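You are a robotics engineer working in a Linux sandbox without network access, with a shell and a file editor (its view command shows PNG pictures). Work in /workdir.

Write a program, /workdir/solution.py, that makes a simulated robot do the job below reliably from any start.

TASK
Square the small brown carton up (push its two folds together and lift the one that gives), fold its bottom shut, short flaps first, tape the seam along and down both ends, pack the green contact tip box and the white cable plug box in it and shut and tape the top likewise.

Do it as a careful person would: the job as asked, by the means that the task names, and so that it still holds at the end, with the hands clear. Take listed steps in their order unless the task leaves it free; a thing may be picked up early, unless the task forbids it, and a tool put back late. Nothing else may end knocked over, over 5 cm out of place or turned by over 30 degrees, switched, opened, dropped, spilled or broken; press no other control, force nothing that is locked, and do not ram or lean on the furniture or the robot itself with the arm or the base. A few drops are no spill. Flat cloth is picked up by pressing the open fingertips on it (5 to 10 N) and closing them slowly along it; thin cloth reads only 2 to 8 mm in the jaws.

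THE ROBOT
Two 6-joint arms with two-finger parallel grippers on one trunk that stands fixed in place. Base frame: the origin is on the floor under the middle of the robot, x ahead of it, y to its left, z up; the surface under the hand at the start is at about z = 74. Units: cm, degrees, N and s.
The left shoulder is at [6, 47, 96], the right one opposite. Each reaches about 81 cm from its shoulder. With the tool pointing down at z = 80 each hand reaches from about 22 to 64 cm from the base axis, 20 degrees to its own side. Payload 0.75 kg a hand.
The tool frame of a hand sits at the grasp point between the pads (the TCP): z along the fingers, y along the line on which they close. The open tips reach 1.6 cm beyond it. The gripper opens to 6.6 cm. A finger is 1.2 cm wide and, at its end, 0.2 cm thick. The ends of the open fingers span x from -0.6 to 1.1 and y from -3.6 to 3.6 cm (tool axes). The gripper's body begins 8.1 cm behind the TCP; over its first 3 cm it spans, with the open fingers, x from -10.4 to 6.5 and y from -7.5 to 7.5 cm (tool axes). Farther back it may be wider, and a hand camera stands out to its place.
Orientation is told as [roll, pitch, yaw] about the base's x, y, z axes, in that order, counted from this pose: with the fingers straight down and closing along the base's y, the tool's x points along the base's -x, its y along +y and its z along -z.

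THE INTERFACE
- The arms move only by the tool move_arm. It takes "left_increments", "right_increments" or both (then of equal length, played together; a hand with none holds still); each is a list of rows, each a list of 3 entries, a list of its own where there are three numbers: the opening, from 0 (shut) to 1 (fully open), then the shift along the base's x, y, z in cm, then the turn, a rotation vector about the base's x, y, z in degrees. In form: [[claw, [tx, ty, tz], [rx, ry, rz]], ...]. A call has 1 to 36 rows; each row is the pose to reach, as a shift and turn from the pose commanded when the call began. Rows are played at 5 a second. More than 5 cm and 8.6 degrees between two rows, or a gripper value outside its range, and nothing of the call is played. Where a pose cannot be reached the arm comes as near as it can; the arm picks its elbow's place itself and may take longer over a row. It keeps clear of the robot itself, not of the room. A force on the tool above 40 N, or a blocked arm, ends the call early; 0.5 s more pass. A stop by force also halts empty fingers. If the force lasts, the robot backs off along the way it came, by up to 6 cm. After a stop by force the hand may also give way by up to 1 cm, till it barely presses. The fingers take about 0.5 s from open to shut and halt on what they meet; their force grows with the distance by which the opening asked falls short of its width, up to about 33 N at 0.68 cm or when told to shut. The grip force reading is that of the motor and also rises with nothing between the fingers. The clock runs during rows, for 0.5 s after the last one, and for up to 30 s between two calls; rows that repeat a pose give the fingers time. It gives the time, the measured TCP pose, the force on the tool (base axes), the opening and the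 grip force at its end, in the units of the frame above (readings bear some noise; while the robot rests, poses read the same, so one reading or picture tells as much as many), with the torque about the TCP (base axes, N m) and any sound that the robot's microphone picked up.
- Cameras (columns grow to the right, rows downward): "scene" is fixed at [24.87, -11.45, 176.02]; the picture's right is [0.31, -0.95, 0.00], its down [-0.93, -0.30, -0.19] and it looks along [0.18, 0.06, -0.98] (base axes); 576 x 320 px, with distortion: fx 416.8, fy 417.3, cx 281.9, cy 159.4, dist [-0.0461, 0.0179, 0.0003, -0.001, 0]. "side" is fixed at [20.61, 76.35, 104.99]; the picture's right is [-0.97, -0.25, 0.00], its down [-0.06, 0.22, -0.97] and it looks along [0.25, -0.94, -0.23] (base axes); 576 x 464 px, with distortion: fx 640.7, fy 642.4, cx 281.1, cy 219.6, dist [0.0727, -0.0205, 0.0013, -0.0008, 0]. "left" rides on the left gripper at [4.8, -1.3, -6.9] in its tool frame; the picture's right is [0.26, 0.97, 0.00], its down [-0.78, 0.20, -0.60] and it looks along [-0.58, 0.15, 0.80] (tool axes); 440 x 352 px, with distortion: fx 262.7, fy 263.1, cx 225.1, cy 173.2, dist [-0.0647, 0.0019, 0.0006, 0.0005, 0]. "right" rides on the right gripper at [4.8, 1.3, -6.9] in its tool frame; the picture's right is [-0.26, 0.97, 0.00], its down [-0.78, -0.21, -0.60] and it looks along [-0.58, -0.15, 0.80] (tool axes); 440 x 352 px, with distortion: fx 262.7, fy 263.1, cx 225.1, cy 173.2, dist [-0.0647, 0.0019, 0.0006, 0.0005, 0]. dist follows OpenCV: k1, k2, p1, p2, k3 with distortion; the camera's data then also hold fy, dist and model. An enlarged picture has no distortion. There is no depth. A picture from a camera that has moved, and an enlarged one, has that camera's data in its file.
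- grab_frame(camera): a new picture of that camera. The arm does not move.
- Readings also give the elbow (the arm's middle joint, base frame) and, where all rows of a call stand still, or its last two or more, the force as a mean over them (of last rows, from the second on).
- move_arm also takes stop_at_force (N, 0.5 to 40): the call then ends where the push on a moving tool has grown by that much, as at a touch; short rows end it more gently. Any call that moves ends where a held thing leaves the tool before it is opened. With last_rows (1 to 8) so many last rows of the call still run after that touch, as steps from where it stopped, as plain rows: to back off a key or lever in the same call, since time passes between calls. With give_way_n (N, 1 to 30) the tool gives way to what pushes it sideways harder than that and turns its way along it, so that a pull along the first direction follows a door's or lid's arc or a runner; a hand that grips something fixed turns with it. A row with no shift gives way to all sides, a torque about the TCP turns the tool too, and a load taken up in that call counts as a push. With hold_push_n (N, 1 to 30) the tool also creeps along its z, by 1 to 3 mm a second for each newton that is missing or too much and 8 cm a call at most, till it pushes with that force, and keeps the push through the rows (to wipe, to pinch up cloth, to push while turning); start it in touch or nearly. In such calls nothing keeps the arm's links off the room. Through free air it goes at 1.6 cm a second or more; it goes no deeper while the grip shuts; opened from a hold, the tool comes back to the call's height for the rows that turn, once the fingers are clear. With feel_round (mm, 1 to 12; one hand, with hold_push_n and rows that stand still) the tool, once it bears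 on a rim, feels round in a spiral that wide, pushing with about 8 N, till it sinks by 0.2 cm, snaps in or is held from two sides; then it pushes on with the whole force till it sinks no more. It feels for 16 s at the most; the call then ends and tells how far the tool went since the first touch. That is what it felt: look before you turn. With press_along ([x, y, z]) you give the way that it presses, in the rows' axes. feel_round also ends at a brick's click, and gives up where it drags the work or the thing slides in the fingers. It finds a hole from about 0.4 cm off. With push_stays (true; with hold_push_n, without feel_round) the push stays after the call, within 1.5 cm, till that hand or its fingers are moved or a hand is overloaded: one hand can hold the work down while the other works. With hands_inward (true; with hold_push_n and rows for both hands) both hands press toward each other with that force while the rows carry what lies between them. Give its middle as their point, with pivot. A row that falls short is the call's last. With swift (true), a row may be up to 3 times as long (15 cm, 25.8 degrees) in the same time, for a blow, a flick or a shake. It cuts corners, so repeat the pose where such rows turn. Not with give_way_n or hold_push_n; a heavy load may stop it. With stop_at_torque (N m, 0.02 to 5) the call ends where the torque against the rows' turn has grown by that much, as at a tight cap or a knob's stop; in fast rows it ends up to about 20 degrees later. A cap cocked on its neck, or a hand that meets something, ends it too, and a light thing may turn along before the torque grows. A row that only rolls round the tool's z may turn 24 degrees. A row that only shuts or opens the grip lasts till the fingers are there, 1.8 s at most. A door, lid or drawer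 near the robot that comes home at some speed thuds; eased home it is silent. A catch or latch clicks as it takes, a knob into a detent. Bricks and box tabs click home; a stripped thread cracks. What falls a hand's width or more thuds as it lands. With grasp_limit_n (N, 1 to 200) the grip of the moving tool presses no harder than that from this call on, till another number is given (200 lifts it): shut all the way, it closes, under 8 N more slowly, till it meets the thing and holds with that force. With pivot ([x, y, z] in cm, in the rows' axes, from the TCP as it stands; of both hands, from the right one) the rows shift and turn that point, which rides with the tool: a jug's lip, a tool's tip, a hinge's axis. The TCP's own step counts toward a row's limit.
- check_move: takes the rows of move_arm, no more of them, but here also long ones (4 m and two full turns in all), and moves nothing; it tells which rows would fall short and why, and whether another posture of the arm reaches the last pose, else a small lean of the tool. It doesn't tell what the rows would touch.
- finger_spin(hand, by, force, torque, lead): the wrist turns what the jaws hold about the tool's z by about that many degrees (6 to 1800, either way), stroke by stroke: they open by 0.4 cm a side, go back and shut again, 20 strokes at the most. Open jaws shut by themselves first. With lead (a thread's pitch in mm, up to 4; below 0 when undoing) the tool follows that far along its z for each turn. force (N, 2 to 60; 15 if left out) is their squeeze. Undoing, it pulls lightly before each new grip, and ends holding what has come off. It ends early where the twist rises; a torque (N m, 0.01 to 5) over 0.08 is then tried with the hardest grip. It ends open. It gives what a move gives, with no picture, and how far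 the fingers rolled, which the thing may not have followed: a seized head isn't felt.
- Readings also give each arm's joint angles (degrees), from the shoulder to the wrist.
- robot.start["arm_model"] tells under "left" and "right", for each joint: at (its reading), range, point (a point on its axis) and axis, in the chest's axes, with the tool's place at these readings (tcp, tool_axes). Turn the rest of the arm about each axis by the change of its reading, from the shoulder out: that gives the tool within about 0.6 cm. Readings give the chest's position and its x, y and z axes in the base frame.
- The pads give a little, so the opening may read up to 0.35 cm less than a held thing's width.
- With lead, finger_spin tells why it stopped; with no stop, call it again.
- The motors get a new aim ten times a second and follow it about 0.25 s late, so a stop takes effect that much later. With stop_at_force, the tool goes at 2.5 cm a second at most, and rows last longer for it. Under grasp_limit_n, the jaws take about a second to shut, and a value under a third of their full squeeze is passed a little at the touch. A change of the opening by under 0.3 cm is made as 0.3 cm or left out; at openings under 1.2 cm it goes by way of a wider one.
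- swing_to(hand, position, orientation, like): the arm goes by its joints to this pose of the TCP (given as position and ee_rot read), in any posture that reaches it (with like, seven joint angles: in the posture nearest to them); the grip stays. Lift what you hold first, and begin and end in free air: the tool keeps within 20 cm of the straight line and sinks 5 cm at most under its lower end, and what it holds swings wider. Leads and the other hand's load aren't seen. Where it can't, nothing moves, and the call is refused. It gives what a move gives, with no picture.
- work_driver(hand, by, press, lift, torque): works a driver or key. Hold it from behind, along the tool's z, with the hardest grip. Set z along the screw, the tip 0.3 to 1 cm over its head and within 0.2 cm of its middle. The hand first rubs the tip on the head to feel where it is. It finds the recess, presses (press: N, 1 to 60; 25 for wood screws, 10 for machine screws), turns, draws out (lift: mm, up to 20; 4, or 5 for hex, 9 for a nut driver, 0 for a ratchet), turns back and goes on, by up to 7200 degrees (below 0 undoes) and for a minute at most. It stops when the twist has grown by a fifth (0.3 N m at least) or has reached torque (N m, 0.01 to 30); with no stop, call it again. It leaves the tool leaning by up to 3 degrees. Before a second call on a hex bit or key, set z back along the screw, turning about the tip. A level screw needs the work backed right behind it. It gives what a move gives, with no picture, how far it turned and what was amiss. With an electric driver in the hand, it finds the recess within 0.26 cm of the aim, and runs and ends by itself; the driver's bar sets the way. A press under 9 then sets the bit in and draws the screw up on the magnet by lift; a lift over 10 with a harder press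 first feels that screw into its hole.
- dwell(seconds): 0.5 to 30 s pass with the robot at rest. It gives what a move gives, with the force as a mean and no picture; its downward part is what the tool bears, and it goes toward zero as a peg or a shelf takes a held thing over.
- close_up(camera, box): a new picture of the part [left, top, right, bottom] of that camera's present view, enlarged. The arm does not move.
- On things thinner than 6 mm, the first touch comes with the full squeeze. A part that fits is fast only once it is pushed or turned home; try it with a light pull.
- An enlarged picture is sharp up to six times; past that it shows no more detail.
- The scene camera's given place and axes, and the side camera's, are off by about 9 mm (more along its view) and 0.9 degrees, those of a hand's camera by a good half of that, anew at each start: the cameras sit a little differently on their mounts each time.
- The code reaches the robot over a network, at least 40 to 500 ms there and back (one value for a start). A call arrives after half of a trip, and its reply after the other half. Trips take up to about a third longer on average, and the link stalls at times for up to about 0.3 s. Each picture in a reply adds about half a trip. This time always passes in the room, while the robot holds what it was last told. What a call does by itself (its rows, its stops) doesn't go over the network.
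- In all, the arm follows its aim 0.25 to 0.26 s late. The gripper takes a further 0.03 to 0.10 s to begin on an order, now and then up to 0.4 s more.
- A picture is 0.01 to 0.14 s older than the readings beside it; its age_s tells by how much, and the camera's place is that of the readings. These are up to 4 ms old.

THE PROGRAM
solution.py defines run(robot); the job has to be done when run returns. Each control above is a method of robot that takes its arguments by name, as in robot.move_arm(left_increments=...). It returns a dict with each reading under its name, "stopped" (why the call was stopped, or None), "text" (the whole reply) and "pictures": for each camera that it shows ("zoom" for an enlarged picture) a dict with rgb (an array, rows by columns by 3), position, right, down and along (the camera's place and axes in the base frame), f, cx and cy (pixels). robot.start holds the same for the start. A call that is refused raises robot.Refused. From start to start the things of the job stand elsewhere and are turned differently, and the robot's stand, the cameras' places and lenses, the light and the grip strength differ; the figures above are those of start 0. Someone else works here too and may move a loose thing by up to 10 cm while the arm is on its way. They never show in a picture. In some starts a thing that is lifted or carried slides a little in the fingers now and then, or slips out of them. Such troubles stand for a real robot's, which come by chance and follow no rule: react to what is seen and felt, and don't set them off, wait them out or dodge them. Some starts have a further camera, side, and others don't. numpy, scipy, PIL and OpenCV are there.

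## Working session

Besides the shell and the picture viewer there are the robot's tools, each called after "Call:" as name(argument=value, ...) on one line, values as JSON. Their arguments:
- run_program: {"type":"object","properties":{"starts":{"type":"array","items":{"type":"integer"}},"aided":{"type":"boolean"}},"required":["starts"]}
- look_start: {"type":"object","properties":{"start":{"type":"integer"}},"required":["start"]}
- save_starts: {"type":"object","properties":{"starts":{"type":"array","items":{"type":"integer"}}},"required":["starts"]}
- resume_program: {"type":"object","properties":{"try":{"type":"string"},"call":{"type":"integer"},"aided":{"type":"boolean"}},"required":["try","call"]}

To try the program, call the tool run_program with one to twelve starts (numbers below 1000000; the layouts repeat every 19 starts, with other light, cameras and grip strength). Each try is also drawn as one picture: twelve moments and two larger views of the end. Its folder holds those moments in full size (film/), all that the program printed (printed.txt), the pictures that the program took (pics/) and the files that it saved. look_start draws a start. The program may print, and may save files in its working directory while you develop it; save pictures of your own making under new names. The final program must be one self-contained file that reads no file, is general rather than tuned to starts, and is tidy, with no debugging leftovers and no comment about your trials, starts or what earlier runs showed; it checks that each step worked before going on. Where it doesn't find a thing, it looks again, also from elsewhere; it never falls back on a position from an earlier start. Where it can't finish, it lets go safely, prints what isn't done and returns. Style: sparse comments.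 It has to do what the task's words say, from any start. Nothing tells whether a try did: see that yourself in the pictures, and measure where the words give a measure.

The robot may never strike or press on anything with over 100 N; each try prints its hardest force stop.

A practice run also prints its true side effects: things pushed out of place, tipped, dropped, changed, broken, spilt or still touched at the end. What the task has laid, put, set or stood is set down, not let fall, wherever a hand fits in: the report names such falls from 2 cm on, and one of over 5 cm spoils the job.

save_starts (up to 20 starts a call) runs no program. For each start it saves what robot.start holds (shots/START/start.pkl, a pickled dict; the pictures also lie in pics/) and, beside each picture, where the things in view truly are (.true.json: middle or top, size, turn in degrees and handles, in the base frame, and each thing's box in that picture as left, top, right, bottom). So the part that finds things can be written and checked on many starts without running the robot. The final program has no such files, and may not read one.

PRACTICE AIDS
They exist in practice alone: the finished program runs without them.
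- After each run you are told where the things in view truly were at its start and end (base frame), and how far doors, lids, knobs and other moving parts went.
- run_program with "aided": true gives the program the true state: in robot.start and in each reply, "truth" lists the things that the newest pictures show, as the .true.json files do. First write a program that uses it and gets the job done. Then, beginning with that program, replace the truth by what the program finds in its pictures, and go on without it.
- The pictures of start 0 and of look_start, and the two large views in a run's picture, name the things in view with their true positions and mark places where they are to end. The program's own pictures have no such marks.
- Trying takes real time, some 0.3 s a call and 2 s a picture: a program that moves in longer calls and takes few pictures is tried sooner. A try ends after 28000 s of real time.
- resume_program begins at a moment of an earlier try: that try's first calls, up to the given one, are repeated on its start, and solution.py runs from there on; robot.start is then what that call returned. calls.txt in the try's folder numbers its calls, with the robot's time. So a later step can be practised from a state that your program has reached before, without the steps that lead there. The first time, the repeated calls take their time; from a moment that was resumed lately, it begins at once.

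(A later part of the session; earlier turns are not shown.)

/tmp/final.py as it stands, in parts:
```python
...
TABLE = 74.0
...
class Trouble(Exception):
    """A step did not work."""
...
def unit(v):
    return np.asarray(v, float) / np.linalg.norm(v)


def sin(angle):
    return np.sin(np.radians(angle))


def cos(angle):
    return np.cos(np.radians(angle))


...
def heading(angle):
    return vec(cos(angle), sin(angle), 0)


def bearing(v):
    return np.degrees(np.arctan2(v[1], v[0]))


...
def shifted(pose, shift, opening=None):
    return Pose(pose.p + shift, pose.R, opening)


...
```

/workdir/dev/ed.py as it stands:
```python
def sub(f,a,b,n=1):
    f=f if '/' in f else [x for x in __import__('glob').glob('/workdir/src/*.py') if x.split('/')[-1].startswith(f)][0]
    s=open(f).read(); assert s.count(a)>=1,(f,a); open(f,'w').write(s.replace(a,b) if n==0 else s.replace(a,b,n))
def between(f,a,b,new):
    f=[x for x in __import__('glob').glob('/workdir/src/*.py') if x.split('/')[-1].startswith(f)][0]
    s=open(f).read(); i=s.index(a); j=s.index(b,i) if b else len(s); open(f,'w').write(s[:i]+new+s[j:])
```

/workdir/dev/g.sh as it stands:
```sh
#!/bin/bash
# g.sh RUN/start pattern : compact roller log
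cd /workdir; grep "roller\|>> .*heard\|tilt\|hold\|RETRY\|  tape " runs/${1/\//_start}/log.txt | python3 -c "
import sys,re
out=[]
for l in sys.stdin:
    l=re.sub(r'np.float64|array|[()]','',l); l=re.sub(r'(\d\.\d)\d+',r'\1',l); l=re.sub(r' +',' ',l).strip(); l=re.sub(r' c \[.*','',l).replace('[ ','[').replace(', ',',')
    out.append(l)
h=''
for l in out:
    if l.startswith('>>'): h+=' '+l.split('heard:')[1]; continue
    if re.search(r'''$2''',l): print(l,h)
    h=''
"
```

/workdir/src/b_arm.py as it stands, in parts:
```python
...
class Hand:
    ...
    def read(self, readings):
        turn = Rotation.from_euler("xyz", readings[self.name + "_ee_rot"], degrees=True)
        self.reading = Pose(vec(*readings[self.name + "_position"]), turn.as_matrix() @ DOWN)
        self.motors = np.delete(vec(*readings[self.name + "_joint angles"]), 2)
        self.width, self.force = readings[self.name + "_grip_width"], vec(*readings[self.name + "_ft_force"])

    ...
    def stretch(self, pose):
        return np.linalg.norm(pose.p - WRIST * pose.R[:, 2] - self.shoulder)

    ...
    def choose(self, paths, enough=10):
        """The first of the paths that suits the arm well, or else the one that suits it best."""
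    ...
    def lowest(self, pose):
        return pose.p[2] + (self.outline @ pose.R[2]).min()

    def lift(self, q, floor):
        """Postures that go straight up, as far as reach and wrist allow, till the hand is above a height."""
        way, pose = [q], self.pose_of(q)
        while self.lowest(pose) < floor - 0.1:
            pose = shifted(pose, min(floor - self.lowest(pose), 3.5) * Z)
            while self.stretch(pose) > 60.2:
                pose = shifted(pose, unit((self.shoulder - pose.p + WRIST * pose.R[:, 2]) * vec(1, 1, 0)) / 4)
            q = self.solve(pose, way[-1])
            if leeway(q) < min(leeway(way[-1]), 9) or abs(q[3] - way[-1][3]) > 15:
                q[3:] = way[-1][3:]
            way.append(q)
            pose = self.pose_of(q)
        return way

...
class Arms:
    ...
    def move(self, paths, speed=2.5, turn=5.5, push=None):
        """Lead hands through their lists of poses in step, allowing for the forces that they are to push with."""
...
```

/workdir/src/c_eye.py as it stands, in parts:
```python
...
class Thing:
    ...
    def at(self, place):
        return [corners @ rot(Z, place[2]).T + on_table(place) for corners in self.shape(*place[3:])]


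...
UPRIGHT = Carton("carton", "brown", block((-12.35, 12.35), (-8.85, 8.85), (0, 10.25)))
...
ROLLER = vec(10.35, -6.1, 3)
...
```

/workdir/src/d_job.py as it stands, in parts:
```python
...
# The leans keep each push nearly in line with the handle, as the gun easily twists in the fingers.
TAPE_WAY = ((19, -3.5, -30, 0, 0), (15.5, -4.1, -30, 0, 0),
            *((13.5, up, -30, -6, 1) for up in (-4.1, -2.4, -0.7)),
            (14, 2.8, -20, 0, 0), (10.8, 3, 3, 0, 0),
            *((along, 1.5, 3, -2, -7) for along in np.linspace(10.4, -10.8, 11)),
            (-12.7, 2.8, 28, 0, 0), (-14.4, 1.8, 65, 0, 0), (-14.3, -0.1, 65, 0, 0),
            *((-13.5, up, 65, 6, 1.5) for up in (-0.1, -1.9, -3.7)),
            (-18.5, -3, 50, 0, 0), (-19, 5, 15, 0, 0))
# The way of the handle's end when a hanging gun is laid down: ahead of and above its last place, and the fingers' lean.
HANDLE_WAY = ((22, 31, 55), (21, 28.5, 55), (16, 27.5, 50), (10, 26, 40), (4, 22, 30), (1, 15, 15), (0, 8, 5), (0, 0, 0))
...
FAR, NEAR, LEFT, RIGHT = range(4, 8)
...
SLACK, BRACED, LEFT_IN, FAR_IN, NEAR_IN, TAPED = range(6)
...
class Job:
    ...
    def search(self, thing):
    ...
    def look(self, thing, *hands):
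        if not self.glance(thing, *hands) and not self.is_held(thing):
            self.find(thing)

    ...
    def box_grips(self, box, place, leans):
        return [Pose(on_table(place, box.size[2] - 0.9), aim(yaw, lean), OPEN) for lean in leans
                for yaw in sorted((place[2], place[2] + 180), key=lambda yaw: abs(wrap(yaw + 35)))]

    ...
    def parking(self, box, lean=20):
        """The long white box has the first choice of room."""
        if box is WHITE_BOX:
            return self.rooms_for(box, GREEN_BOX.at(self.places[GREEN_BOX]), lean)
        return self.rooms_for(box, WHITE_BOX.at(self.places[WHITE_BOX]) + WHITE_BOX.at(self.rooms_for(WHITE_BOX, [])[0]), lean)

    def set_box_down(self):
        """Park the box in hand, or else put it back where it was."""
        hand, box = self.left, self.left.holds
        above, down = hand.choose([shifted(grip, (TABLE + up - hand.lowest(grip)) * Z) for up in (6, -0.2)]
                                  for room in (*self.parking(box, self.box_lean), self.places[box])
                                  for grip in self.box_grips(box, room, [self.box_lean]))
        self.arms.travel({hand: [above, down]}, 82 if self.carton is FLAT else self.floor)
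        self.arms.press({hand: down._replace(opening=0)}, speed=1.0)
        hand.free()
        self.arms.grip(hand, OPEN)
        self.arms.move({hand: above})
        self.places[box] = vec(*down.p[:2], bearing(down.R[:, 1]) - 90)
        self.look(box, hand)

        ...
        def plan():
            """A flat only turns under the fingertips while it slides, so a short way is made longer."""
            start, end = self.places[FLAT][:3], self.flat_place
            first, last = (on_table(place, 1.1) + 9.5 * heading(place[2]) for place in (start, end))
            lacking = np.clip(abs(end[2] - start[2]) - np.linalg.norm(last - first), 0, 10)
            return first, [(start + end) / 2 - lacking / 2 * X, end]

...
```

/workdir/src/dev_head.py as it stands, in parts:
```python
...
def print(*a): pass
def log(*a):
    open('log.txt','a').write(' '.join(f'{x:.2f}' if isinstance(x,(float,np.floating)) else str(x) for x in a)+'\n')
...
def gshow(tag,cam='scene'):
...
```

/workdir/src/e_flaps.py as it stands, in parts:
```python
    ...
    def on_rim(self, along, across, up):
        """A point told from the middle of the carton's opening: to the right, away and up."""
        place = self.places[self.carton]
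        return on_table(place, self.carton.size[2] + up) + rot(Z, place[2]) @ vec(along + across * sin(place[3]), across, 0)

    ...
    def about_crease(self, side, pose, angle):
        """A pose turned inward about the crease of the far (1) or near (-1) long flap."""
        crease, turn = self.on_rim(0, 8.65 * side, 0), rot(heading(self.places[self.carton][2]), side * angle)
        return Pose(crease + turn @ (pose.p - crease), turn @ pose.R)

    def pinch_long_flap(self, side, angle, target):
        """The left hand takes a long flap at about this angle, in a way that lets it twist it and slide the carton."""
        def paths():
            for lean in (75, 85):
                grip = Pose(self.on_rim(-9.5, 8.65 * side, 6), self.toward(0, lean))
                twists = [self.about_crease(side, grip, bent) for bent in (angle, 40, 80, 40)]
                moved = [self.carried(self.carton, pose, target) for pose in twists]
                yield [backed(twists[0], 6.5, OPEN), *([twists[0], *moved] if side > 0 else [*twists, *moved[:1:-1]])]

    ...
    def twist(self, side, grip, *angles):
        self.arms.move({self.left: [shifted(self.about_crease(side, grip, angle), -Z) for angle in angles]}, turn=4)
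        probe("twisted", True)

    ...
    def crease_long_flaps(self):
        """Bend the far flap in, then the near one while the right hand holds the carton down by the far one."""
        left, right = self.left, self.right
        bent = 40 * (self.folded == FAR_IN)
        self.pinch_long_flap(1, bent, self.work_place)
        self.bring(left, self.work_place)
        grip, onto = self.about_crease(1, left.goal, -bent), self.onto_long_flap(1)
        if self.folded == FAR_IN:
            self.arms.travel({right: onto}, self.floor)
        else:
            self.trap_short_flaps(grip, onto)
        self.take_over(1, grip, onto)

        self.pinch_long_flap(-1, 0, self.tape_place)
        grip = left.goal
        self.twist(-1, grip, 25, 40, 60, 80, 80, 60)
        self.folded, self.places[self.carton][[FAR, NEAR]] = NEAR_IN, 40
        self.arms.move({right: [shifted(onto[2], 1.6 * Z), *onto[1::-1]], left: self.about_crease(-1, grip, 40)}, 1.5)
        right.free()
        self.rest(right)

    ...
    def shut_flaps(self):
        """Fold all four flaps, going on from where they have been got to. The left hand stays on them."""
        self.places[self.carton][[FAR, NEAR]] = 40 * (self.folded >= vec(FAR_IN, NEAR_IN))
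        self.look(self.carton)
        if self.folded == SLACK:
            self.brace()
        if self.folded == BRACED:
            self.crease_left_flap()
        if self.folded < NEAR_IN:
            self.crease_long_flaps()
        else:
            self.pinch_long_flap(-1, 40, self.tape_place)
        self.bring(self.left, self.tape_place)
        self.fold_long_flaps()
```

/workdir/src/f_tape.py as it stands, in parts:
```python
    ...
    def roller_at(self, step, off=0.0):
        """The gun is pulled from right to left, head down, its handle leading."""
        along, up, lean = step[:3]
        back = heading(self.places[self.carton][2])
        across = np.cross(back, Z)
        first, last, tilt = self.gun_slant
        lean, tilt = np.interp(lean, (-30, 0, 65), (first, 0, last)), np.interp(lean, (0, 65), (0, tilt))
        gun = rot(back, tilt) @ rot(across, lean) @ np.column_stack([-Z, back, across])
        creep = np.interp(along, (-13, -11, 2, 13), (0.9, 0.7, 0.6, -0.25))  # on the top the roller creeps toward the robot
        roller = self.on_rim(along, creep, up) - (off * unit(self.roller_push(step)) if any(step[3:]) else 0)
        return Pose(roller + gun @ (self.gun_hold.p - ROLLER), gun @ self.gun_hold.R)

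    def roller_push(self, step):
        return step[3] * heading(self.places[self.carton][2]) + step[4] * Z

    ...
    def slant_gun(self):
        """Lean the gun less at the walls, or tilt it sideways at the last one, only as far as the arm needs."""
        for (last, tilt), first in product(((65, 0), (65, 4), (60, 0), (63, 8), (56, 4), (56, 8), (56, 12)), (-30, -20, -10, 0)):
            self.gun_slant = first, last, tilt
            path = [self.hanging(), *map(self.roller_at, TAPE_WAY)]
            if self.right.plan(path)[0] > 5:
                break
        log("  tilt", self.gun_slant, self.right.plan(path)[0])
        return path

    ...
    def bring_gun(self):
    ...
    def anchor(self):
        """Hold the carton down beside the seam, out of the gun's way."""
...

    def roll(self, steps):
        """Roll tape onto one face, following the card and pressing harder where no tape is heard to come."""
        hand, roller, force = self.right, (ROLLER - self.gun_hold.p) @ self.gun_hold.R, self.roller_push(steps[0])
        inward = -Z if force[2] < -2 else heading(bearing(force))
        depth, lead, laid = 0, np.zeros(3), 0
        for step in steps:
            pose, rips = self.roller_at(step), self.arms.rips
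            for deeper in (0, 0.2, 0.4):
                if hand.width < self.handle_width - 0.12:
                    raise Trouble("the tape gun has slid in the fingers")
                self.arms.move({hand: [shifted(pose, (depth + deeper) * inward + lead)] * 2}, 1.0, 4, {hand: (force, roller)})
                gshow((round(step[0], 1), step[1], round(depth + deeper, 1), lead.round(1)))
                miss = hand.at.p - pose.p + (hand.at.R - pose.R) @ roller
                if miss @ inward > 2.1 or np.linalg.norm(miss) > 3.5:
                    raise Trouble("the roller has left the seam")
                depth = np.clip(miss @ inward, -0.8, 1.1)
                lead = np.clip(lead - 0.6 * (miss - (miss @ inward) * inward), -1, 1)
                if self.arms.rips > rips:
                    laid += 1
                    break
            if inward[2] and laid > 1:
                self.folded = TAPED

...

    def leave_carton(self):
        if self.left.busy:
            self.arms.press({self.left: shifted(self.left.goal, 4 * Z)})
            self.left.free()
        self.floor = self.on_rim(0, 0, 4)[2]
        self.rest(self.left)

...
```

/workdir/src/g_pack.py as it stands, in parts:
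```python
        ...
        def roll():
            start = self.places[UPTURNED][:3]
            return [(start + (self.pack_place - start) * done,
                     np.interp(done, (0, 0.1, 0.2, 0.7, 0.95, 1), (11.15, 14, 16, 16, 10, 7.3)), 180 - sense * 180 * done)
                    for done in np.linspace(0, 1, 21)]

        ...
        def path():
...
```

```bash
cd /workdir; for s in 38 45 55; do echo == $s; dev/g.sh 101/$s '^(60[0-9]|6[1-8][0-9]) |hold|tilt|RETRY' | cut -c1-170 | tail -n +5 | head -$([ $s = 55 ] && echo 16 || echo 36); done
```

```text
== 38
hold [10.6 -0.6 -0.3 -0.1] [0.2 0.3 0.1 0.0] 0.7 
tilt -30,65,0 13.4 
gun lies 0 [49.1 -53.3 8.5] {'name': 'red tape gun','centre': [46.5,-54.5,76.9],'size': [30.7,12.5,5.8],'yaw': 10.0,'tilt': 0,'foot_top_z': [74.0,79.8],'handles': [[37.6,
{'name': 'green contact tip box','centre': [43.2,-2.0,76.5],'size': [10.0,5.0,3.5],'yaw': 101.0,'tilt': 0,'foot_top_z': [74.7,78.2]} 
{'name': 'white cable plug box','centre': [36.3,-4.9,77.0],'size': [12.5,5.5,4.5],'yaw': -79.0,'tilt': 0,'foot_top_z': [74.7,79.2]} 
tilt -30,65,0 17.0 
hold [10.4 -2.3 -0.1 0.0] [0.2 0.4 0.0 0.0] 0.7 
hold [10.5 -1.2 -0.1 0.1] [0.1 0.2 0.0 0.0] 0.8 
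tilt -30,65,0 16.1 
608 19,-3.5 roller [15.4 -0.4 -5.4] dev [-1. 11. 0.] e [-0.1 0.1 -0.8] w 2.1 
610 15.5,-4.1 roller [15.4 -0. -4.6] dev [-0. 11. -0.] e [0. 0.1 -0.1] w 2.1 
612 13.5,-4.1,0,[0.,0.,0.] roller [13.6 -0.2 -4.8] dev [-1. 11. 1.] e [-0.1 0.1 0.1] w 2.2   rip,snap,rip
614 13.5,-2.4,0.1,[0.,0.,-0.] roller [13.7 -0.2 -3. ] dev [0. 11. 2.] e [-0.2 0.2 0.3] w 2.2   snap,rip
616 13.5,-0.7,0.3,[0.1,0.1,-0.1] roller [13.8 -0.2 -1.7] dev [0. 11. 2.] e [-0.2 0.2 0.2] w 2.2 
618 13.5,-0.7,0.6,[0.1,0.1,-0.1] roller [13.8 -0.2 -1.9] dev [0. 10. 3.] e [-0.1 -0. 0.1] w 2.2 
620 13.5,-0.7,0.9,[0.1,0.1,-0.1] roller [13.7 -0.2 -1.9] dev [0. 10. 4.] e [0. -0.1 0.2] w 2.2 
622 10.8,3 roller [11. 0.3 2.8] dev [-1. 11. 0.] e [0.1 -0. 0.2] w 2.1 
624 10.4,1.5,0,[0.,0.,0.] roller [10.1 -0.2 1.7] dev [-1. 9. -0.] e [0.1 0.1 0.4] w 2.1   rip
626 8.3,1.5,-0.4,[-0.1,-0.4,0. ] roller [8. -1.1 1.7] dev [-1. 9. -1.] e [-0.4 0.1 -0. ] w 2.1   rip
628 6.2,1.5,-0.5,[0.3,-0.4,0. ] roller [6.2 -0.8 1.8] dev [-1. 9. -1.] e [-0.4 -0.1 -0. ] w 2.1 
630 6.2,1.5,-0.2,[0.5,-0.3,0. ] roller [5.9 -0.4 1.7] dev [-0. 7. -1.] e [-0.1 0.3 0.1] w 2.1   rip
632 4.0,1.5,-0.4,[0.3,-0.5,0. ] roller [4. -1. 1.8] dev [-1. 7. -1.] e [-0.3 0.2 0.1] w 2.1   rip
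643 1.9,1.5,0,[0.,0.,0.] roller [1.6 -0.7 1.8] dev [-0. 7. -1.] e [-0.3 0. 0.4] w 2.1   rip
645 -0.2,1.5,-0.4,[0.2,-0.2,0. ] roller [-0.4 -1.4 1.9] dev [-1. 6. -1.] e [-0.5 -0. 0. ] w 2.1 
647 -0.2,1.5,-0.3,[0.5,-0.2,0. ] roller [-0.5 -1. 1.8] dev [-1. 5. -1.] e [-0.2 0.2 -0.1] w 2.1   rip
649 -2.3,1.5,-0.3,[0.6,-0.4,0. ] roller [-1.9 -1.1 1.8] dev [-1. 5. -1.] e [-0.1 0.2 0.1] w 2.1   rip
651 -4.4,1.5,-0.4,[0.4,-0.4,0. ] roller [-4.3 -1.2 1.8] dev [-1. 5. -1.] e [-0.2 0.2 -0. ] w 2.1   rip
653 -6.6,1.5,-0.4,[0.4,-0.4,0. ] roller [-6.4 -1.2 1.8] dev [-1. 5. -1.] e [-0.1 0.2 -0.1] w 2.1 
655 -6.6,1.5,-0.2,[0.4,-0.4,0. ] roller [-6.5 -1.1 1.8] dev [-0. 4. -1.] e [-0. 0.3 0. ] w 2.1   rip
657 -8.7,1.5,-0.2,[0.2,-0.6,0. ] roller [-8.5 -1.8 1.8] dev [-1. 4. -1.] e [-0. 0.1 0. ] w 2.1 
659 -8.7,1.5,-0.1,[0.3,-0.5,0. ] roller [-8.7 -1.6 1.9] dev [-0. 3. -1.] e [-0.1 0.3 0.1] w 2.1 
661 -8.7,1.5,0.1,[0.3,-0.6,0. ] roller [-8.6 -1.8 1.9] dev [-1. 2. -1.] e [0. 0.4 0.3] w 2.1 
663 -10.8,1.5,-0.2,[0.1,-0.8,0. ] roller [-10.5 -2.4 1.9] dev [-0. 3. -1.] e [-0.2 0.2 -0.1] w 2.1 
665 -10.8,1.5,0.0,[0.3,-0.6,0. ] roller [-10.7 -2.3 1.9] dev [-0. 1. -1.] e [-0.2 0.3 0.1] w 2.1 
667 -10.8,1.5,0.3,[0.3,-0.6,0. ] roller [-10.7 -2.3 1.9] dev [-1. 0. -1.] e [-0.1 0.4 0.3] w 2.1 
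669 -14.3,-0.1 roller [-15. -2.5 0.4] dev [-1. 1. -1.] e [-0.1 0.1 0.5] w 2.1 
== 45
tilt -30,65,0 10.5 
{'name': 'green contact tip box','centre': [43.1,-2.3,76.5],'size': [10.0,5.0,3.5],'yaw': -78.0,'tilt': 0,'foot_top_z': [74.7,78.2]} 
{'name': 'white cable plug box','centre': [35.9,-4.6,77.0],'size': [12.5,5.5,4.5],'yaw': 99.0,'tilt': 0,'foot_top_z': [74.7,79.2]} 
gun lies 0 [57.0 -47.4 7.5] {'name': 'red tape gun','centre': [53.8,-48.2,76.9],'size': [30.7,12.5,5.8],'yaw': 10.0,'tilt': 0,'foot_top_z': [74.0,79.8],'handles': [[44.9,
tilt -30,65,0 17.0 
hold [11.4 -1.5 -0.1 0.1] [0.2 0.3 0.0 0.0] 0.7 
hold [12.2 -0.7 -0.0 -0.1] [0.2 0.2 0.0 0.0] 0.7 
tilt -30,65,0 16.1 
653 19,-3.5 roller [15.4 -0.4 -5.1] dev [0. 12. 1.] e [-0. -0. -0.7] w 2.1 
655 15.5,-4.1 roller [15.5 -0. -4.5] dev [-0. 12. 1.] e [-0. 0. -0.] w 2.1 
657 13.5,-4.1,0,[0.,0.,0.] roller [13.8 -0.4 -4.7] dev [-1. 12. 3.] e [-0.3 0.1 0.1] w 2.1   rip
659 13.5,-2.4,0.2,[0.1,0.1,-0.1] roller [13.7 -0.3 -3.5] dev [-1. 12. 3.] e [-0.3 0.1 -0. ] w 2.2   rip
661 13.5,-0.7,0.4,[0.1,0.1,0. ] roller [13.8 -0.1 -1.8] dev [-1. 12. 4.] e [-0.2 0.1 0. ] w 2.2 
663 13.5,-0.7,0.7,[0.1,0.1,0.1] roller [13.7 -0. -1.8] dev [0. 12. 4.] e [-0.1 0. 0.1] w 2.2 
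665 13.5,-0.7,1.0,[0.1,0.1,0. ] roller [13.8 -0. -1.8] dev [0. 12. 5.] e [-0. 0. 0.2] w 2.2 
667 10.8,3 roller [10.9 -0. 2.9] dev [-1. 12. 1.] e [-0.1 -0. 0.3] w 2.1 
669 10.4,1.5,0,[0.,0.,0.] roller [9.9 -0.2 1.8] dev [-1. 10. 0.] e [0. 0.1 0.5] w 2.1   rip
671 8.3,1.5,-0.5,[-0.1,-0.4,0. ] roller [8. -0.8 1.8] dev [-0. 10. 0.] e [-0.1 0.2 -0.1] w 2.1   rip
673 6.2,1.5,-0.4,[0.1,-0.5,0. ] roller [6.2 -0.6 1.8] dev [-1. 10. 1.] e [-0.2 0.1 0. ] w 2.1 
675 6.2,1.5,-0.3,[0.2,-0.4,0. ] roller [6.2 -0.7 1.8] dev [-1. 9. 0.] e [-0.1 0.2 0.2] w 2.1 
677 6.2,1.5,-0.1,[0.1,-0.4,0. ] roller [6.1 -0.5 1.8] dev [-1. 8. 0.] e [0.1 0.2 0.3] w 2.1 
679 4.0,1.5,-0.3,[-0.1,-0.5,0. ] roller [3.8 -1.1 1.8] dev [-1. 8. -0.] e [-0.1 0.1 0. ] w 2.1   rip
RETRY the roller has left the seam tape>lay_tape>roll 
tilt -30,65,0 17.0 
hold [11.6 -1.1 0.2 0.3] [0.2 0.3 0.0 0.0] 0.7 
hold [13.0 -0.4 0.2 -0.0] [0.2 0.2 0.0 0.0] 0.6 
tilt -30,65,0 16.5 
== 55
hold [12.9 -0.9 -0.3 0.9] [0.2 0.2 0.0 0.0] 0.7 
tilt -30,65,0 14.3 
{'name': 'green contact tip box','centre': [46.8,-0.4,76.5],'size': [10.0,5.0,3.5],'yaw': 106.0,'tilt': 0,'foot_top_z': [74.7,78.2]} 
{'name': 'white cable plug box','centre': [40.1,-1.9,77.0],'size': [12.5,5.5,4.5],'yaw': -80.0,'tilt': 0,'foot_top_z': [74.7,79.2]} 
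gun lies 0 [54.9 -58.0 -11.5] {'name': 'red tape gun','centre': [52.1,-57.6,76.9],'size': [30.7,12.5,5.8],'yaw': -10.0,'tilt': 0,'foot_top_z': [74.0,79.8],'handles': [[42
tilt -30,65,0 16.4 
hold [13.6 -0.8 -0.5 0.8] [0.1 0.9 0.3 0.0] 0.7 
hold [13.7 -1.3 -0.0 0.8 ] [0.1 0.2 0.0 0.0] 0.7 
tilt -30,65,0 13.6 
644 19,-3.5 roller [15.4 -0.1 -5.6] dev [0. 15. 0.] e [-0.1 -0. -1. ] w 2.1 
647 15.5,-4.1 roller [15.4 0.3 -4.7] dev [0. 15. 0.] e [-0. -0.1 -0.3] w 2.1 
649 13.5,-4.1,0,[0.,0.,0.] roller [13.7 -0.1 -5.1] dev [-1. 15. 3.] e [-0.2 0.1 -0.1] w 2.1   rip,snap,rip
651 13.5,-2.4,0.2,[0.1,0.1,0. ] roller [13.7 -0. -3.4] dev [0. 15. 3.] e [-0.2 0. -0. ] w 2.1   snap,rip
653 13.5,-0.7,0.4,[0.1,0.1,0. ] roller [13.8 0. -1.7] dev [0. 15. 4.] e [-0.2 0.1 0.1] w 2.2 
655 13.5,-0.7,0.7,[0.1,0.1,0. ] roller [13.7 0.2 -1.8] dev [0. 15. 4.] e [-0.2 -0.1 0. ] w 2.2 
657 13.5,-0.7,1.0,[0.2,0.1,0. ] roller [13.8 0.1 -2. ] dev [0. 15. 5.] e [-0.1 -0.2 -0. ] w 2.2 
```

```bash
cd /workdir; grep "^ *6[67][0-9] \|^ *68[0-9] \|^ *69[0-9] \|^ *70[0-9] \|>> 6[6-9]\|>> 70\|see 6[6-9]" runs/101_start45/log.txt | sed 's/np.float64//g; s/array//g; s/W[0-9.]* //; s/[a-z]*B:[0-9]* *//g' | cut -c1-210 | tail -n +12; echo; for s in 42 47 50; do dev/g.sh 101/$s '^6[2-5][0-9] ' | cut -c1-140 | sed -n 3,13p; echo; done
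```

```text
  >> 678 heard: rip
   679 ((4.0), 1.5, (-0.3), ([-0.1, -0.5,  0. ])) roller [ 3.8 -1.1  1.8] dev [-1.  8. -0.] e [-0.1  0.1  0. ] w 2.18 c [ 39.6 -15.5 133. ] lag [-0.5 -0.   0.5]
   688 anchor F l[-0.  0. 24.] r[2. 0. 3.] l[ 0.23  0.14 -0.48] r[-0.44  0.13  0.02] backT:90 c:[33.3, -21.4, 79.2] y133.0 t90 frontT:90 leftT:90 rightT:90
  see 689 carto 1 [ 39.3 -15.9 -47.2  -1.5  90.   90.   90.   90. ] [-0.3 -0.4 -0.2]
   691 ((1.9), 1.5, 0, ([0., 0., 0.])) roller [ 1.5 -1.5  1.8] dev [-1.  5.  0.] e [-0.  -0.1  0.3] w 2.18 c [ 39.6 -15.5 133. ] lag [-0.2  0.5 -0.9]
   693 ((1.9), 1.5, (-0.1), ([ 0. , -0.2,  0. ])) roller [ 1.4 -1.6  1.9] dev [-0.  5. -0.] e [-0.1  0.1  0.1] w 2.18 c [ 39.6 -15.5 133. ] lag [-0.3 -0.1  0.1]
   695 ((1.9), 1.5, (0.1), ([ 0.2, -0.4,  0. ])) roller [ 1.3 -1.6  1.8] dev [-0.  4. -0.] e [-0.2  0.2  0.3] w 2.18 c [ 39.6 -15.5 133. ] lag [-0.2 -0.1 -1.2]
   697 ((-0.2), 1.5, (-0.2), ([ 0.3, -0.7,  0. ])) roller [-0.1 -2.2  1.9] dev [-0.  5. -0.] e [-0.3 -0.  -0. ] w 2.18 c [ 39.6 -15.5 133. ] lag [-0.5 -0.   0.4]
   699 ((-0.2), 1.5, (-0.0), ([ 0.4, -0.4,  0. ])) roller [-0.2 -2.2  1.9] dev [-0.  2. -0.] e [-0.   0.2 -0. ] w 2.18 c [ 39.6 -15.5 133. ] lag [-0.1  0.4 -0.2]
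   701 ((-0.2), 1.5, (0.3), ([ 0.3, -0.4,  0. ])) roller [-0.3 -2.2  1.9] dev [-0.  1. -0.] e [0.1 0.2 0.4] w 2.18 c [ 39.6 -15.5 133. ] lag [-0.6 -0.  -0.7]
   703 ((-2.3), 1.5, (-0.1), ([ 0. , -0.6,  0. ])) roller [-2.4 -3.6  1.9] dev [-1.  1. -0.] e [-0.2 -0.1  0. ] w 2.18 c [ 39.6 -15.5 133. ] lag [-0.5  0.   0.4]
   705 ((-2.3), 1.5, (0.1), ([ 0.3, -0.3,  0. ])) roller [-2.7 -4.2  2.1] dev [-1. -3. -0.] e [-0.2  0.1 -0.3] w 2.18 c [ 39.6 -15.5 133. ] lag [0.  0.4 0.1]
  >> 706 heard: snap
   707 ((-2.3), 1.5, (0.7), ([ 0.4, -0.3,  0. ])) roller [-2.8 -7.5  2.2] dev [ -1. -14.   0.] e [-0.4  0.  -1.1] w 2.18 c [ 39.6 -15.5 133. ] lag [ 0.1 -0.   0. ]
   709 ((-4.4), 1.5, (1.1), ([ 0.7, -0.2,  0. ])) roller [-4.  -7.9  2.3] dev [ -0. -17.   1.] e [-0.1  0.  -1.1] w 2.18 c [ 39.6 -15.5 133. ] lag [0.  0.5 0.9]

624 13.5,-4.1,0,[0.,0.,0.] roller [13.9 -0.1 -3.9] dev [-1. 8. 4.] e [-0.2 0.1 0.2] w 2.2   rip
626 13.5,-2.4,0.2,[0.1,0.1,-0.1] roller [13.9 -0.1 -2.5] dev [-1. 8. 4.] e [-0.3 0.1 0.2] w 2.2   rip
628 13.5,-0.7,0.4,[0.1,0.1,-0.1] roller [13.8 0.1 -0.9] dev [-1. 8. 4.] e [-0.3 0.1 0.2] w 2.2   rip
630 10.8,3 roller [10.6 0.5 3.9] dev [-1. 9. 3.] e [-0.1 0. 0.4] w 2.1 
632 10.4,1.5,0,[0.,0.,0.] roller [9.6 -0.2 1.7] dev [-1. 7. 2.] e [-0.2 0.1 -0.4] w 2.1   rip
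634 8.3,1.5,0.3,[0.3,-0.2,0. ] roller [8. -0. 1.7] dev [-0. 7. 2.] e [-0.2 -0. -0. ] w 2.1   rip
636 6.2,1.5,0.3,[0.4,-0.2,0. ] roller [5.9 0.2 1.8] dev [-1. 7. 2.] e [-0.3 -0. -0.1] w 2.1   rip
638 4.0,1.5,0.3,[0.5,-0.2,0. ] roller [4. 0.6 1.7] dev [-1. 7. 2.] e [-0.2 -0. 0. ] w 2.1   rip
650 1.9,1.5,0,[0.,0.,0.] roller [1.1 0.4 1.8] dev [-1. 7. 2.] e [-0.3 -0. -0.3] w 2.1   rip
652 -0.2,1.5,0.2,[0.4,-0.2,0. ] roller [-0.3 0.7 1.7] dev [-1. 6. 2.] e [-0.2 -0.1 0. ] w 2.1   rip
654 -2.3,1.5,0.2,[0.3,-0.2,0. ] roller [-2.4 0.6 1.6] dev [-0. 6. 2.] e [-0.2 -0.1 -0. ] w 2.1   rip

629 13.5,-4.1,0,[0.,0.,0.] roller [13.7 -0.2 -4.2] dev [0. 8. 2.] e [-0.3 0. 0.2] w 2.2   rip
631 13.5,-2.4,0.2,[0.1,0.1,-0.1] roller [13.8 -0. -2.8] dev [0. 8. 3.] e [-0.2 0.2 0.1] w 2.2   rip
633 13.5,-0.7,0.4,[0.1,0.1,-0.1] roller [13.7 0.1 -1.2] dev [-0. 8. 3.] e [-0.1 0.1 0.2] w 2.2   rip
635 10.8,3 roller [11. 0.5 3.5] dev [-1. 8. 2.] e [-0. 0.1 0.3] w 2.1 
637 10.4,1.5,0,[0.,0.,0.] roller [9.8 -0.2 1.6] dev [-1. 6. 1.] e [-0.3 0.4 -0.1] w 2.1   rip
639 8.3,1.5,0.0,[0.2,-0.4,0. ] roller [7.9 -0.3 1.8] dev [-0. 7. 0.] e [-0.3 0.2 0. ] w 2.1   rip
641 6.2,1.5,-0.0,[0.4,-0.4,0. ] roller [6. -0. 1.8] dev [-0. 7. 0.] e [-0.2 0.1 0. ] w 2.1   rip
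643 4.0,1.5,-0.0,[0.4,-0.3,0. ] roller [3.9 0.3 1.8] dev [-0. 7. 1.] e [-0.2 0.1 -0.1] w 2.1   rip
655 1.9,1.5,0,[0.,0.,0.] roller [1.5 0.4 1.8] dev [-1. 7. 1.] e [-0.1 -0. 0. ] w 2.1   rip
657 -0.2,1.5,-0.0,[0.2,-0.1,0. ] roller [-0.5 0.4 1.8] dev [-0. 6. 1.] e [-0.1 -0. 0. ] w 2.1   rip
659 -2.3,1.5,-0.1,[0.2,-0.2,0. ] roller [-2.7 0.2 1.8] dev [-1. 7. 1.] e [-0.3 -0. -0. ] w 2.1   rip

626 13.5,-4.1,0,[0.,0.,0.] roller [13.8 0.2 -4.1] dev [0. 11. 2.] e [-0.2 0.2 0.2] w 2.2   rip
628 13.5,-2.4,0.3,[0. ,0. ,-0.1] roller [13.8 0.1 -2.6] dev [-0. 11. 3.] e [-0.2 0.3 0.3] w 2.2   rip
630 13.5,-0.7,0.6,[-0. ,-0. ,-0.2] roller [13.8 -0. -1.1] dev [-0. 11. 3.] e [-0.1 0. 0.3] w 2.2   rip
632 10.8,3 roller [10.8 0.1 3.7] dev [-1. 11. 1.] e [-0.1 -0.1 0.4] w 2.1 
634 10.4,1.5,0,[0.,0.,0.] roller [9.8 -0.5 1.7] dev [-1. 9. -0.] e [-0.1 0.1 -0.2] w 2.1   rip
636 8.3,1.5,0.2,[0.2,-0.3,0. ] roller [7.9 -0.8 1.7] dev [-1. 9. -0.] e [-0.4 0. -0. ] w 2.1   rip
638 6.2,1.5,0.1,[0.5,-0.4,0. ] roller [5.9 -0.5 1.7] dev [-0. 9. -0.] e [-0.4 -0. -0.1] w 2.1   rip
640 4.0,1.5,0.1,[0.6,-0.3,0. ] roller [3.9 -0.2 1.7] dev [-0. 9. -1.] e [-0.4 -0.1 -0.1] w 2.1   rip
651 1.9,1.5,0,[0.,0.,0.] roller [1.3 -0.4 1.7] dev [-1. 9. -0.] e [-0.3 -0. -0.2] w 2.1   rip
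653 -0.2,1.5,0.2,[0.4,-0.1,0. ] roller [-0.5 0. 1.7] dev [-1. 9. -0.] e [-0.2 -0. -0.1] w 2.1   rip
655 -2.3,1.5,0.2,[0.4,-0.2,0. ] roller [-2.4 0.2 1.7] dev [-1. 9. -0.] e [-0.1 0. -0. ] w 2.1   rip
```

```bash
cd /workdir; cat > dev/anch.py <<'E'
import re,sys,glob,numpy as np
def v(s): return np.array(s.split(),float)
def h(a): return np.array([np.cos(np.radians(a)),np.sin(np.radians(a))])
out=[]
for f in sum((sorted(glob.glob(f'runs/{r}_start*/log.txt')) for r in sys.argv[1:]),[]):
    L=open(f).read().split('\n'); A=B=None; st=0; last=None
    for i,l in enumerate(L):
        m=re.search(r'see \d+ carto \d \[(.*?)\]',l)
        if m: last=v(m[1])
        if 'hold [' in l: A=last; st=1
        m=re.search(r'roller \[(.*?)\].* c \[(.*?)\]',l)
        if m and st==1: c0=v(m[2]); st=2
        if st==2 and ' anchor ' in l: st=3
        if m and st==3:
            c=v(m[2]); B=last; st=0
            def err(P,c):
                yaw=c[2]+180*round((P[2]-c[2])/180); d=(P[:2]-6*h(P[2]))-(c[:2]-6*h(yaw)); return d@h(yaw),d@h(yaw+90)
            out.append((*err(A,c0),*err(A,c),*err(B,c))); print(f[5:16],np.round(out[-1],1))
o=np.array(out); print(o.mean(0).round(2),o.std(0).round(2))
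E
python3 dev/anch.py 100 101 | tail -42
```

```text
100_start22 [ 0.3  0.2 10.5 -2.4 10.5 -2.4]
100_start23 [-0.1  0.2 -0.1  0.2 -0.2 -0. ]
100_start23 [-0.3 -0.1 -0.3 -0.1 -0.3 -0.1]
100_start24 [-0.3 -0.5 -0.4 -0.3 -0.3 -0.3]
100_start24 [-0.4 -0.4 -0.4 -0.4 -0.3 -0.4]
100_start25 [ 0.1 -0.   0.2 -0.2  0.3 -0. ]
100_start25 [ 0.  -0.   0.  -0.   0.1 -0. ]
100_start27 [-0.3 -0.1  0.5 -0.2 -0.1 -0.3]
100_start27 [-0.5 -0.3 -0.4 -0.3 -0.3 -0.4]
100_start29 [-0.3 -0.2 -0.2 -0.3 -0.3 -0.3]
100_start29 [-0.6 -0.5 -0.6 -0.5 -0.6 -0.5]
100_start31 [0.  0.5 0.  0.  0.  0. ]
100_start32 [-0.1 -0.3  0.  -0.4  0.  -0.5]
100_start32 [-0.3 -0.3 -0.3 -0.3 -0.3 -0.3]
100_start34 [-0.2 -0.5 -0.1 -0.5 -0.1 -0.6]
100_start34 [-0.2 -0.8 -0.2 -0.8 -0.2 -0.8]
100_start35 [0.1 0.2 0.2 0.3 0.3 0. ]
100_start37 [0.3 0.3 0.3 0.  0.4 0.1]
100_start37 [0.2 0.2 0.2 0.2 0.1 0.1]
101_start38 [ 0.1  0.   0.3 -0.1  0.4 -0. ]
101_start38 [-0.1  0.  -0.1  0.   0.1 -0.1]
101_start39 [0.1 0.3 0.2 0.1 0.4 0.1]
101_start39 [-0.   0.2  0.1  0.1  0.2  0.1]
101_start41 [0.4 0.1 0.9 0.2 0.2 0.2]
101_start42 [-0.2 -0.1 -0.1 -0.4 -0.1 -0.4]
101_start42 [-0.3 -0.3 -0.3 -0.3 -0.2 -0.2]
101_start45 [ 0.2 -0.3  0.2 -0.5  0.2 -0.5]
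101_start45 [ 0.  -0.4  0.  -0.4  0.1 -0.5]
101_start47 [-0.5 -0.4 -0.5 -0.4 -0.3 -0.5]
101_start47 [-0.6 -0.5 -0.6 -0.5 -0.6 -0.5]
101_start49 [-0.1 -0.1 -0.1 -0.4 -0.2 -0.2]
101_start50 [-0.1  0.5 -0.   0.4 -0.1  0.5]
101_start50 [-0.2  0.3 -0.2  0.3 -0.2  0.3]
101_start51 [-0.3 -0.4 -0.3 -0.5 -0.3 -0.3]
101_start51 [-0.6 -0.3 -0.6 -0.3 -0.5 -0.3]
101_start52 [-0.1  0.  -0.1 -0.  -0.1 -0. ]
101_start52 [-0.4 -0.3 -0.4 -0.3 -0.4 -0.3]
101_start54 [-0.   0.1  0.1  0.1 -0.   0.1]
101_start54 [-0.2  0.  -0.2  0.  -0.2  0. ]
101_start55 [ 0.3 -0.5  0.3 -0.9  0.3 -0.8]
101_start55 [ 0.  -0.7  0.  -0.7  0.  -0.7]
[-0.13 -0.13  0.17 -0.26  0.16 -0.27] [0.26 0.31 1.62 0.45 1.62 0.45]
```

```bash
cd /workdir; cat dev/ed.py; python3 - <<'E'
exec(open('dev/ed.py').read())
between('d_','TAPE_WAY = (','# The way of the handle','''TAPE_WAY = ((17.5, -3.7, -30, 0, 0), (15.5, -4.1, -30, 0, 0),
            *((13.5, up, -30, -6, 1) for up in (-4.1, -2.3, -0.4)),
            (14, 2.8, -20, 0, 0), (10.7, 3, 3, 0, 0),
            *((along, 1.65, 3, -2, -7) for along in (10.2, *np.arange(7.3, -11, -2))),
            (-12.7, 2.8, 28, 0, 0), (-14.4, 1.8, 65, 0, 0), (-14.3, -0.1, 65, 0, 0),
            *((-13.5, up, 65, 6, 1.5) for up in (-0.1, -1.9, -3.7)),
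            (-18.5, -3, 50, 0, 0), (-19, 5, 15, 0, 0))
''')
sub('f_','''        creep = np.interp(along, (-13, -11, 2, 13), (0.9, 0.7, 0.6, -0.25))  # on the top the roller creeps toward the robot
        roller = self.on_rim(along, creep, up) - (off * unit(self.roller_push(step)) if any(step[3:]) else 0)
''','''        creep = np.interp(along, (-13, 2, 10, 13), (0.55, 0.45, 0.15, -0.25))  # on the top the roller creeps toward the robot
        sag = 0.15 if self.carton is UPRIGHT else -0.1
        roller = self.on_rim(along, creep, up + sag) - (off * unit(self.roller_push(step)) if any(step[3:]) else 0)
''')
sub('f_','''            if self.right.plan(path)[0] > 5:
                break
''','''            if self.right.plan(path)[0] > 5 and self.right.stretch(path[1]) < 57.5:
                break
''')
between('f_','    def roll(self, steps):','    def leave_carton','''    def roll(self, steps, in_the_way):
        """Roll tape onto one face, following the card and pressing harder where no tape is heard to come."""
        hand, roller, force = self.right, (ROLLER - self.gun_hold.p) @ self.gun_hold.R, self.roller_push(steps[0])
        on_top = force[2] < -2
        inward = -Z if on_top else heading(bearing(force))
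        depth, lead, laid, silent = 0, np.zeros(3), 0, 0
        for step in steps:
            if on_top and in_the_way and step[0] < 4:
                if self.folded < TAPED:
                    raise Trouble("no tape is heard to come off the roll")
                self.anchor()
                in_the_way = False
            pose, rips = self.roller_at(step), self.arms.rips
            # Pressing on the spot swings the gun in the fingers, so on the top that is the last resort.
            for deeper in (0.2, 0.2, 0.4) if silent else (0,) if on_top and laid else (0, 0.2, 0.4):
                if hand.width < self.handle_width - 0.12:
                    raise Trouble("the tape gun has slid in the fingers")
                self.arms.move({hand: [shifted(pose, (depth + deeper) * inward + lead)] * 2}, 1.0, 4, {hand: (force, roller)})
                gshow((round(step[0], 1), step[1], round(depth + deeper, 1), lead.round(1)))
                miss = hand.at.p - pose.p + (hand.at.R - pose.R) @ roller
                if miss @ inward > 2.1 or np.linalg.norm(miss) > 3.5:
                    raise Trouble("the roller has left the seam")
                depth = np.clip(miss @ inward, -0.8, 1.1)
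                lead = np.clip(lead - 0.6 * (miss - (miss @ inward) * inward), -1, 1)
                if self.arms.rips > rips:
                    break
            laid += self.arms.rips > rips
            silent = 0 if self.arms.rips > rips else silent + 1
            if on_top and laid > 1:
                self.folded = TAPED
            if silent > 2:
                raise Trouble("no tape is heard to come off the roll")

    def lay_tape(self):
        """Pass along the seam. The left hand makes way once the tape holds the flaps."""
        self.look(self.carton)
        in_the_way = self.left.busy
        if not in_the_way:
            self.anchor()
        self.bring_gun()
        gshow(TAPE_WAY[1][:2])
        passed = list(TAPE_WAY[:2])
        try:
            for push, steps in groupby(TAPE_WAY[2:], lambda step: step[3:]):
                steps = list(steps)
                passed += steps
                if any(push):
                    self.roll(steps, in_the_way)
                else:
                    self.arms.move({self.right: [*map(self.roller_at, steps)]}, 1.0, 4)
                    gshow(steps[-1][:2])
        except Trouble:
            here = min(range(len(passed)), key=lambda i: np.linalg.norm(self.roller_at(passed[i]).p - self.right.at.p))
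            self.arms.move({self.right: [self.roller_at(step, 3) for step in passed[here::-1]]}, 1.5)
            raise

''')
sub('d_','''for grip in self.box_grips(box, room, [self.box_lean]))''','''for grip in self.box_grips(box, room, [self.box_lean]))''')
sub('d_','''        above, down = hand.choose([shifted(grip, (TABLE + up - hand.lowest(grip)) * Z) for up in (6, -0.2)]
                                  for room in (*self.parking(box, self.box_lean), self.places[box])
                                  for grip in self.box_grips(box, room, [self.box_lean]))
''','''        grips = [grip for room in (*self.parking(box, self.box_lean), self.places[box]) for grip in self.box_grips(box, room, [self.box_lean])]
        above, down = hand.choose(([shifted(grip, (TABLE + up - hand.lowest(grip)) * Z) for up in (6, -0.2)] for grip in grips), 3)
''')
sub('b_','''            while self.stretch(pose) > 60.2:
''','''            while self.stretch(pose) > max(60.6 - 0.6 * len(way), 58.5):
''')
sub('e_','''        self.twist(-1, grip, 25, 40, 60, 80, 80, 60)
        self.folded, self.places[self.carton][[FAR, NEAR]] = NEAR_IN, 40
''','''        self.folded, self.places[self.carton][[FAR, NEAR]] = NEAR_IN, 40
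        self.twist(-1, grip, 25, 40, 60, 75, 75, 60)
''')
sub('e_','''            self.pinch_long_flap(-1, 40, self.tape_place)
''','''            self.pinch_long_flap(-1, 25, self.tape_place)
            self.arms.move({self.left: self.about_crease(-1, self.left.goal, 15)}, turn=4)
''')
sub('e_',"for bent in (angle, 40, 80, 40)]","for bent in (angle, 40, 75, 40)]")
E
```

```text
def sub(f,a,b,n=1):
    f=f if '/' in f else [x for x in __import__('glob').glob('/workdir/src/*.py') if x.split('/')[-1].startswith(f)][0]
    s=open(f).read(); assert s.count(a)>=1,(f,a); open(f,'w').write(s.replace(a,b) if n==0 else s.replace(a,b,n))
def between(f,a,b,new):
    f=[x for x in __import__('glob').glob('/workdir/src/*.py') if x.split('/')[-1].startswith(f)][0]
    s=open(f).read(); i=s.index(a); j=s.index(b,i) if b else len(s); open(f,'w').write(s[:i]+new+s[j:])
```

```bash
cd /workdir; python3 - <<'E'
import re,glob,numpy as np
for f in sorted(glob.glob('runs/09[5-9]_start*/log.txt')+glob.glob('runs/10[01]_start*/log.txt')):
    last={}; act=0; stage=''
    for l in open(f):
        if l.startswith('MARK'): stage=l.split()[1]
        if re.search('gripped|drag|pinched|clamp|twisted|RETRY| gun l|slid|laid|free|^ +\d+ \d+  F',l): last={k:v for k,v in last.items() if k in('green','white') and not re.search('gripped|drag|RETRY',l)}
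        m=re.search(r'see (\d+) (green|white|flat|carto) +\d \[(.*?)\]',l) or re.search(r'()gun (lies) \d \[(.*?)\]',l)
        if m:
            p=np.array(m[3].split(),float)[:2]
            if m[2] in last and np.linalg.norm(p-last[m[2]])>2.5 and m[2]!='carto': print(f[5:16],stage,m[1],m[2],last[m[2]],p)
            last[m[2]]=p
E
```

```text
095_start1/ survey 67 white [58.6 14.1] [60.6 19.5]
095_start1/ survey 80 green [47.  13.8] [42.4 25.8]
095_start11 survey 48 white [46.4 13.3] [48.9 14.3]
095_start11 survey 59 white [48.9 14.3] [51.9 21.8]
095_start11 clear_boxes 64 flat [33.4 -7.9] [36.  -7.2]
095_start13 survey 63 white [54.9  2.4] [55.4 10.1]
095_start13 survey 84 green [37.  -3.1] [32.5 14.3]
095_start2/ survey 50 white [56.3 10.7] [48.1 18.3]
095_start2/ survey 59 white [43.5 21.6] [46.  25.5]
095_start2/ survey 65 white [46.  25.5] [43.6 21.6]
095_start2/ survey 92 green [36.5 11.2] [32.8 16.1]
095_start3/ survey 58 green [48.7 16. ] [59.  21.5]
095_start3/ survey 74 white [54.1 12.7] [54.2 15.3]
095_start3/ survey 76 white [54.2 15.3] [54.4 20.1]
095_start3/ survey 82 white [54.4 20.1] [54.1 12.7]
095_start3/ survey 94 white [54.1 12.9] [40.9 24.4]
095_start4/ survey 57 green [38.1  9.4] [33.1 16.6]
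095_start4/ survey 69 white [54.8  0.9] [54.8 13.3]
095_start7/ survey 59 green [42.6 25.1] [43.2 29.2]
095_start7/ survey 72 white [55.  13.8] [54.8 20.4]
095_start7/ turn_upright 606 white [54.8 20.5] [57.2 13.4]
096_start11 survey 48 white [46.4 13.3] [49.  14.3]
096_start2/ survey 46 white [56.3 10.7] [56.3 13.4]
096_start2/ survey 53 white [53.1 15.7] [55.2 19.9]
096_start2/ survey 56 white [55.2 19.9] [54.  17.7]
096_start2/ survey 58 white [54.  17.7] [56.1 21.9]
096_start2/ survey 64 white [56.1 21.9] [53.1 15.7]
096_start5/ survey 47 green [42.8 17.2] [40.6 15.6]
096_start9/ survey 47 green [42.6 11.9] [40.  10.4]
097_start14 survey 51 green [47.  16.8] [36.6 18. ]
097_start14 survey 72 white [54.  14.5] [53.6  8.8]
097_start14 survey 78 white [53.6  8.8] [54.  14.5]
097_start15 survey 47 green [42.6 13.3] [42.  10.7]
097_start16 survey 67 white [44.9  7. ] [47.2 10.9]
097_start16 survey 73 white [47.2 10.9] [44.9  7. ]
097_start5/ survey 47 green [42.8 17.2] [40.7 15.7]
097_start9/ survey 47 green [42.6 11.9] [39.9 10.5]
100_start21 survey 48 green [38.   7.8] [36.4 11.2]
100_start31 survey 49 green [33.9  7.9] [36.3  9.6]
100_start32 survey 49 green [39.6 -3.1] [36.9 -3.2]
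100_start35 clear_boxes 174 flat [ 41.7 -22.4] [ 34.3 -23.7]
101_start38 survey 54 green [41.  18.6] [34.1 15.2]
101_start39 survey 49 green [45.1 11.6] [47.  13.8]
101_start55 survey 71 white [52.5 10.7] [50.5  7.8]
101_start55 survey 73 white [50.5  7.8] [52.5 10.9]<stdin>:6: SyntaxWarning: invalid escape sequence '\d'
```

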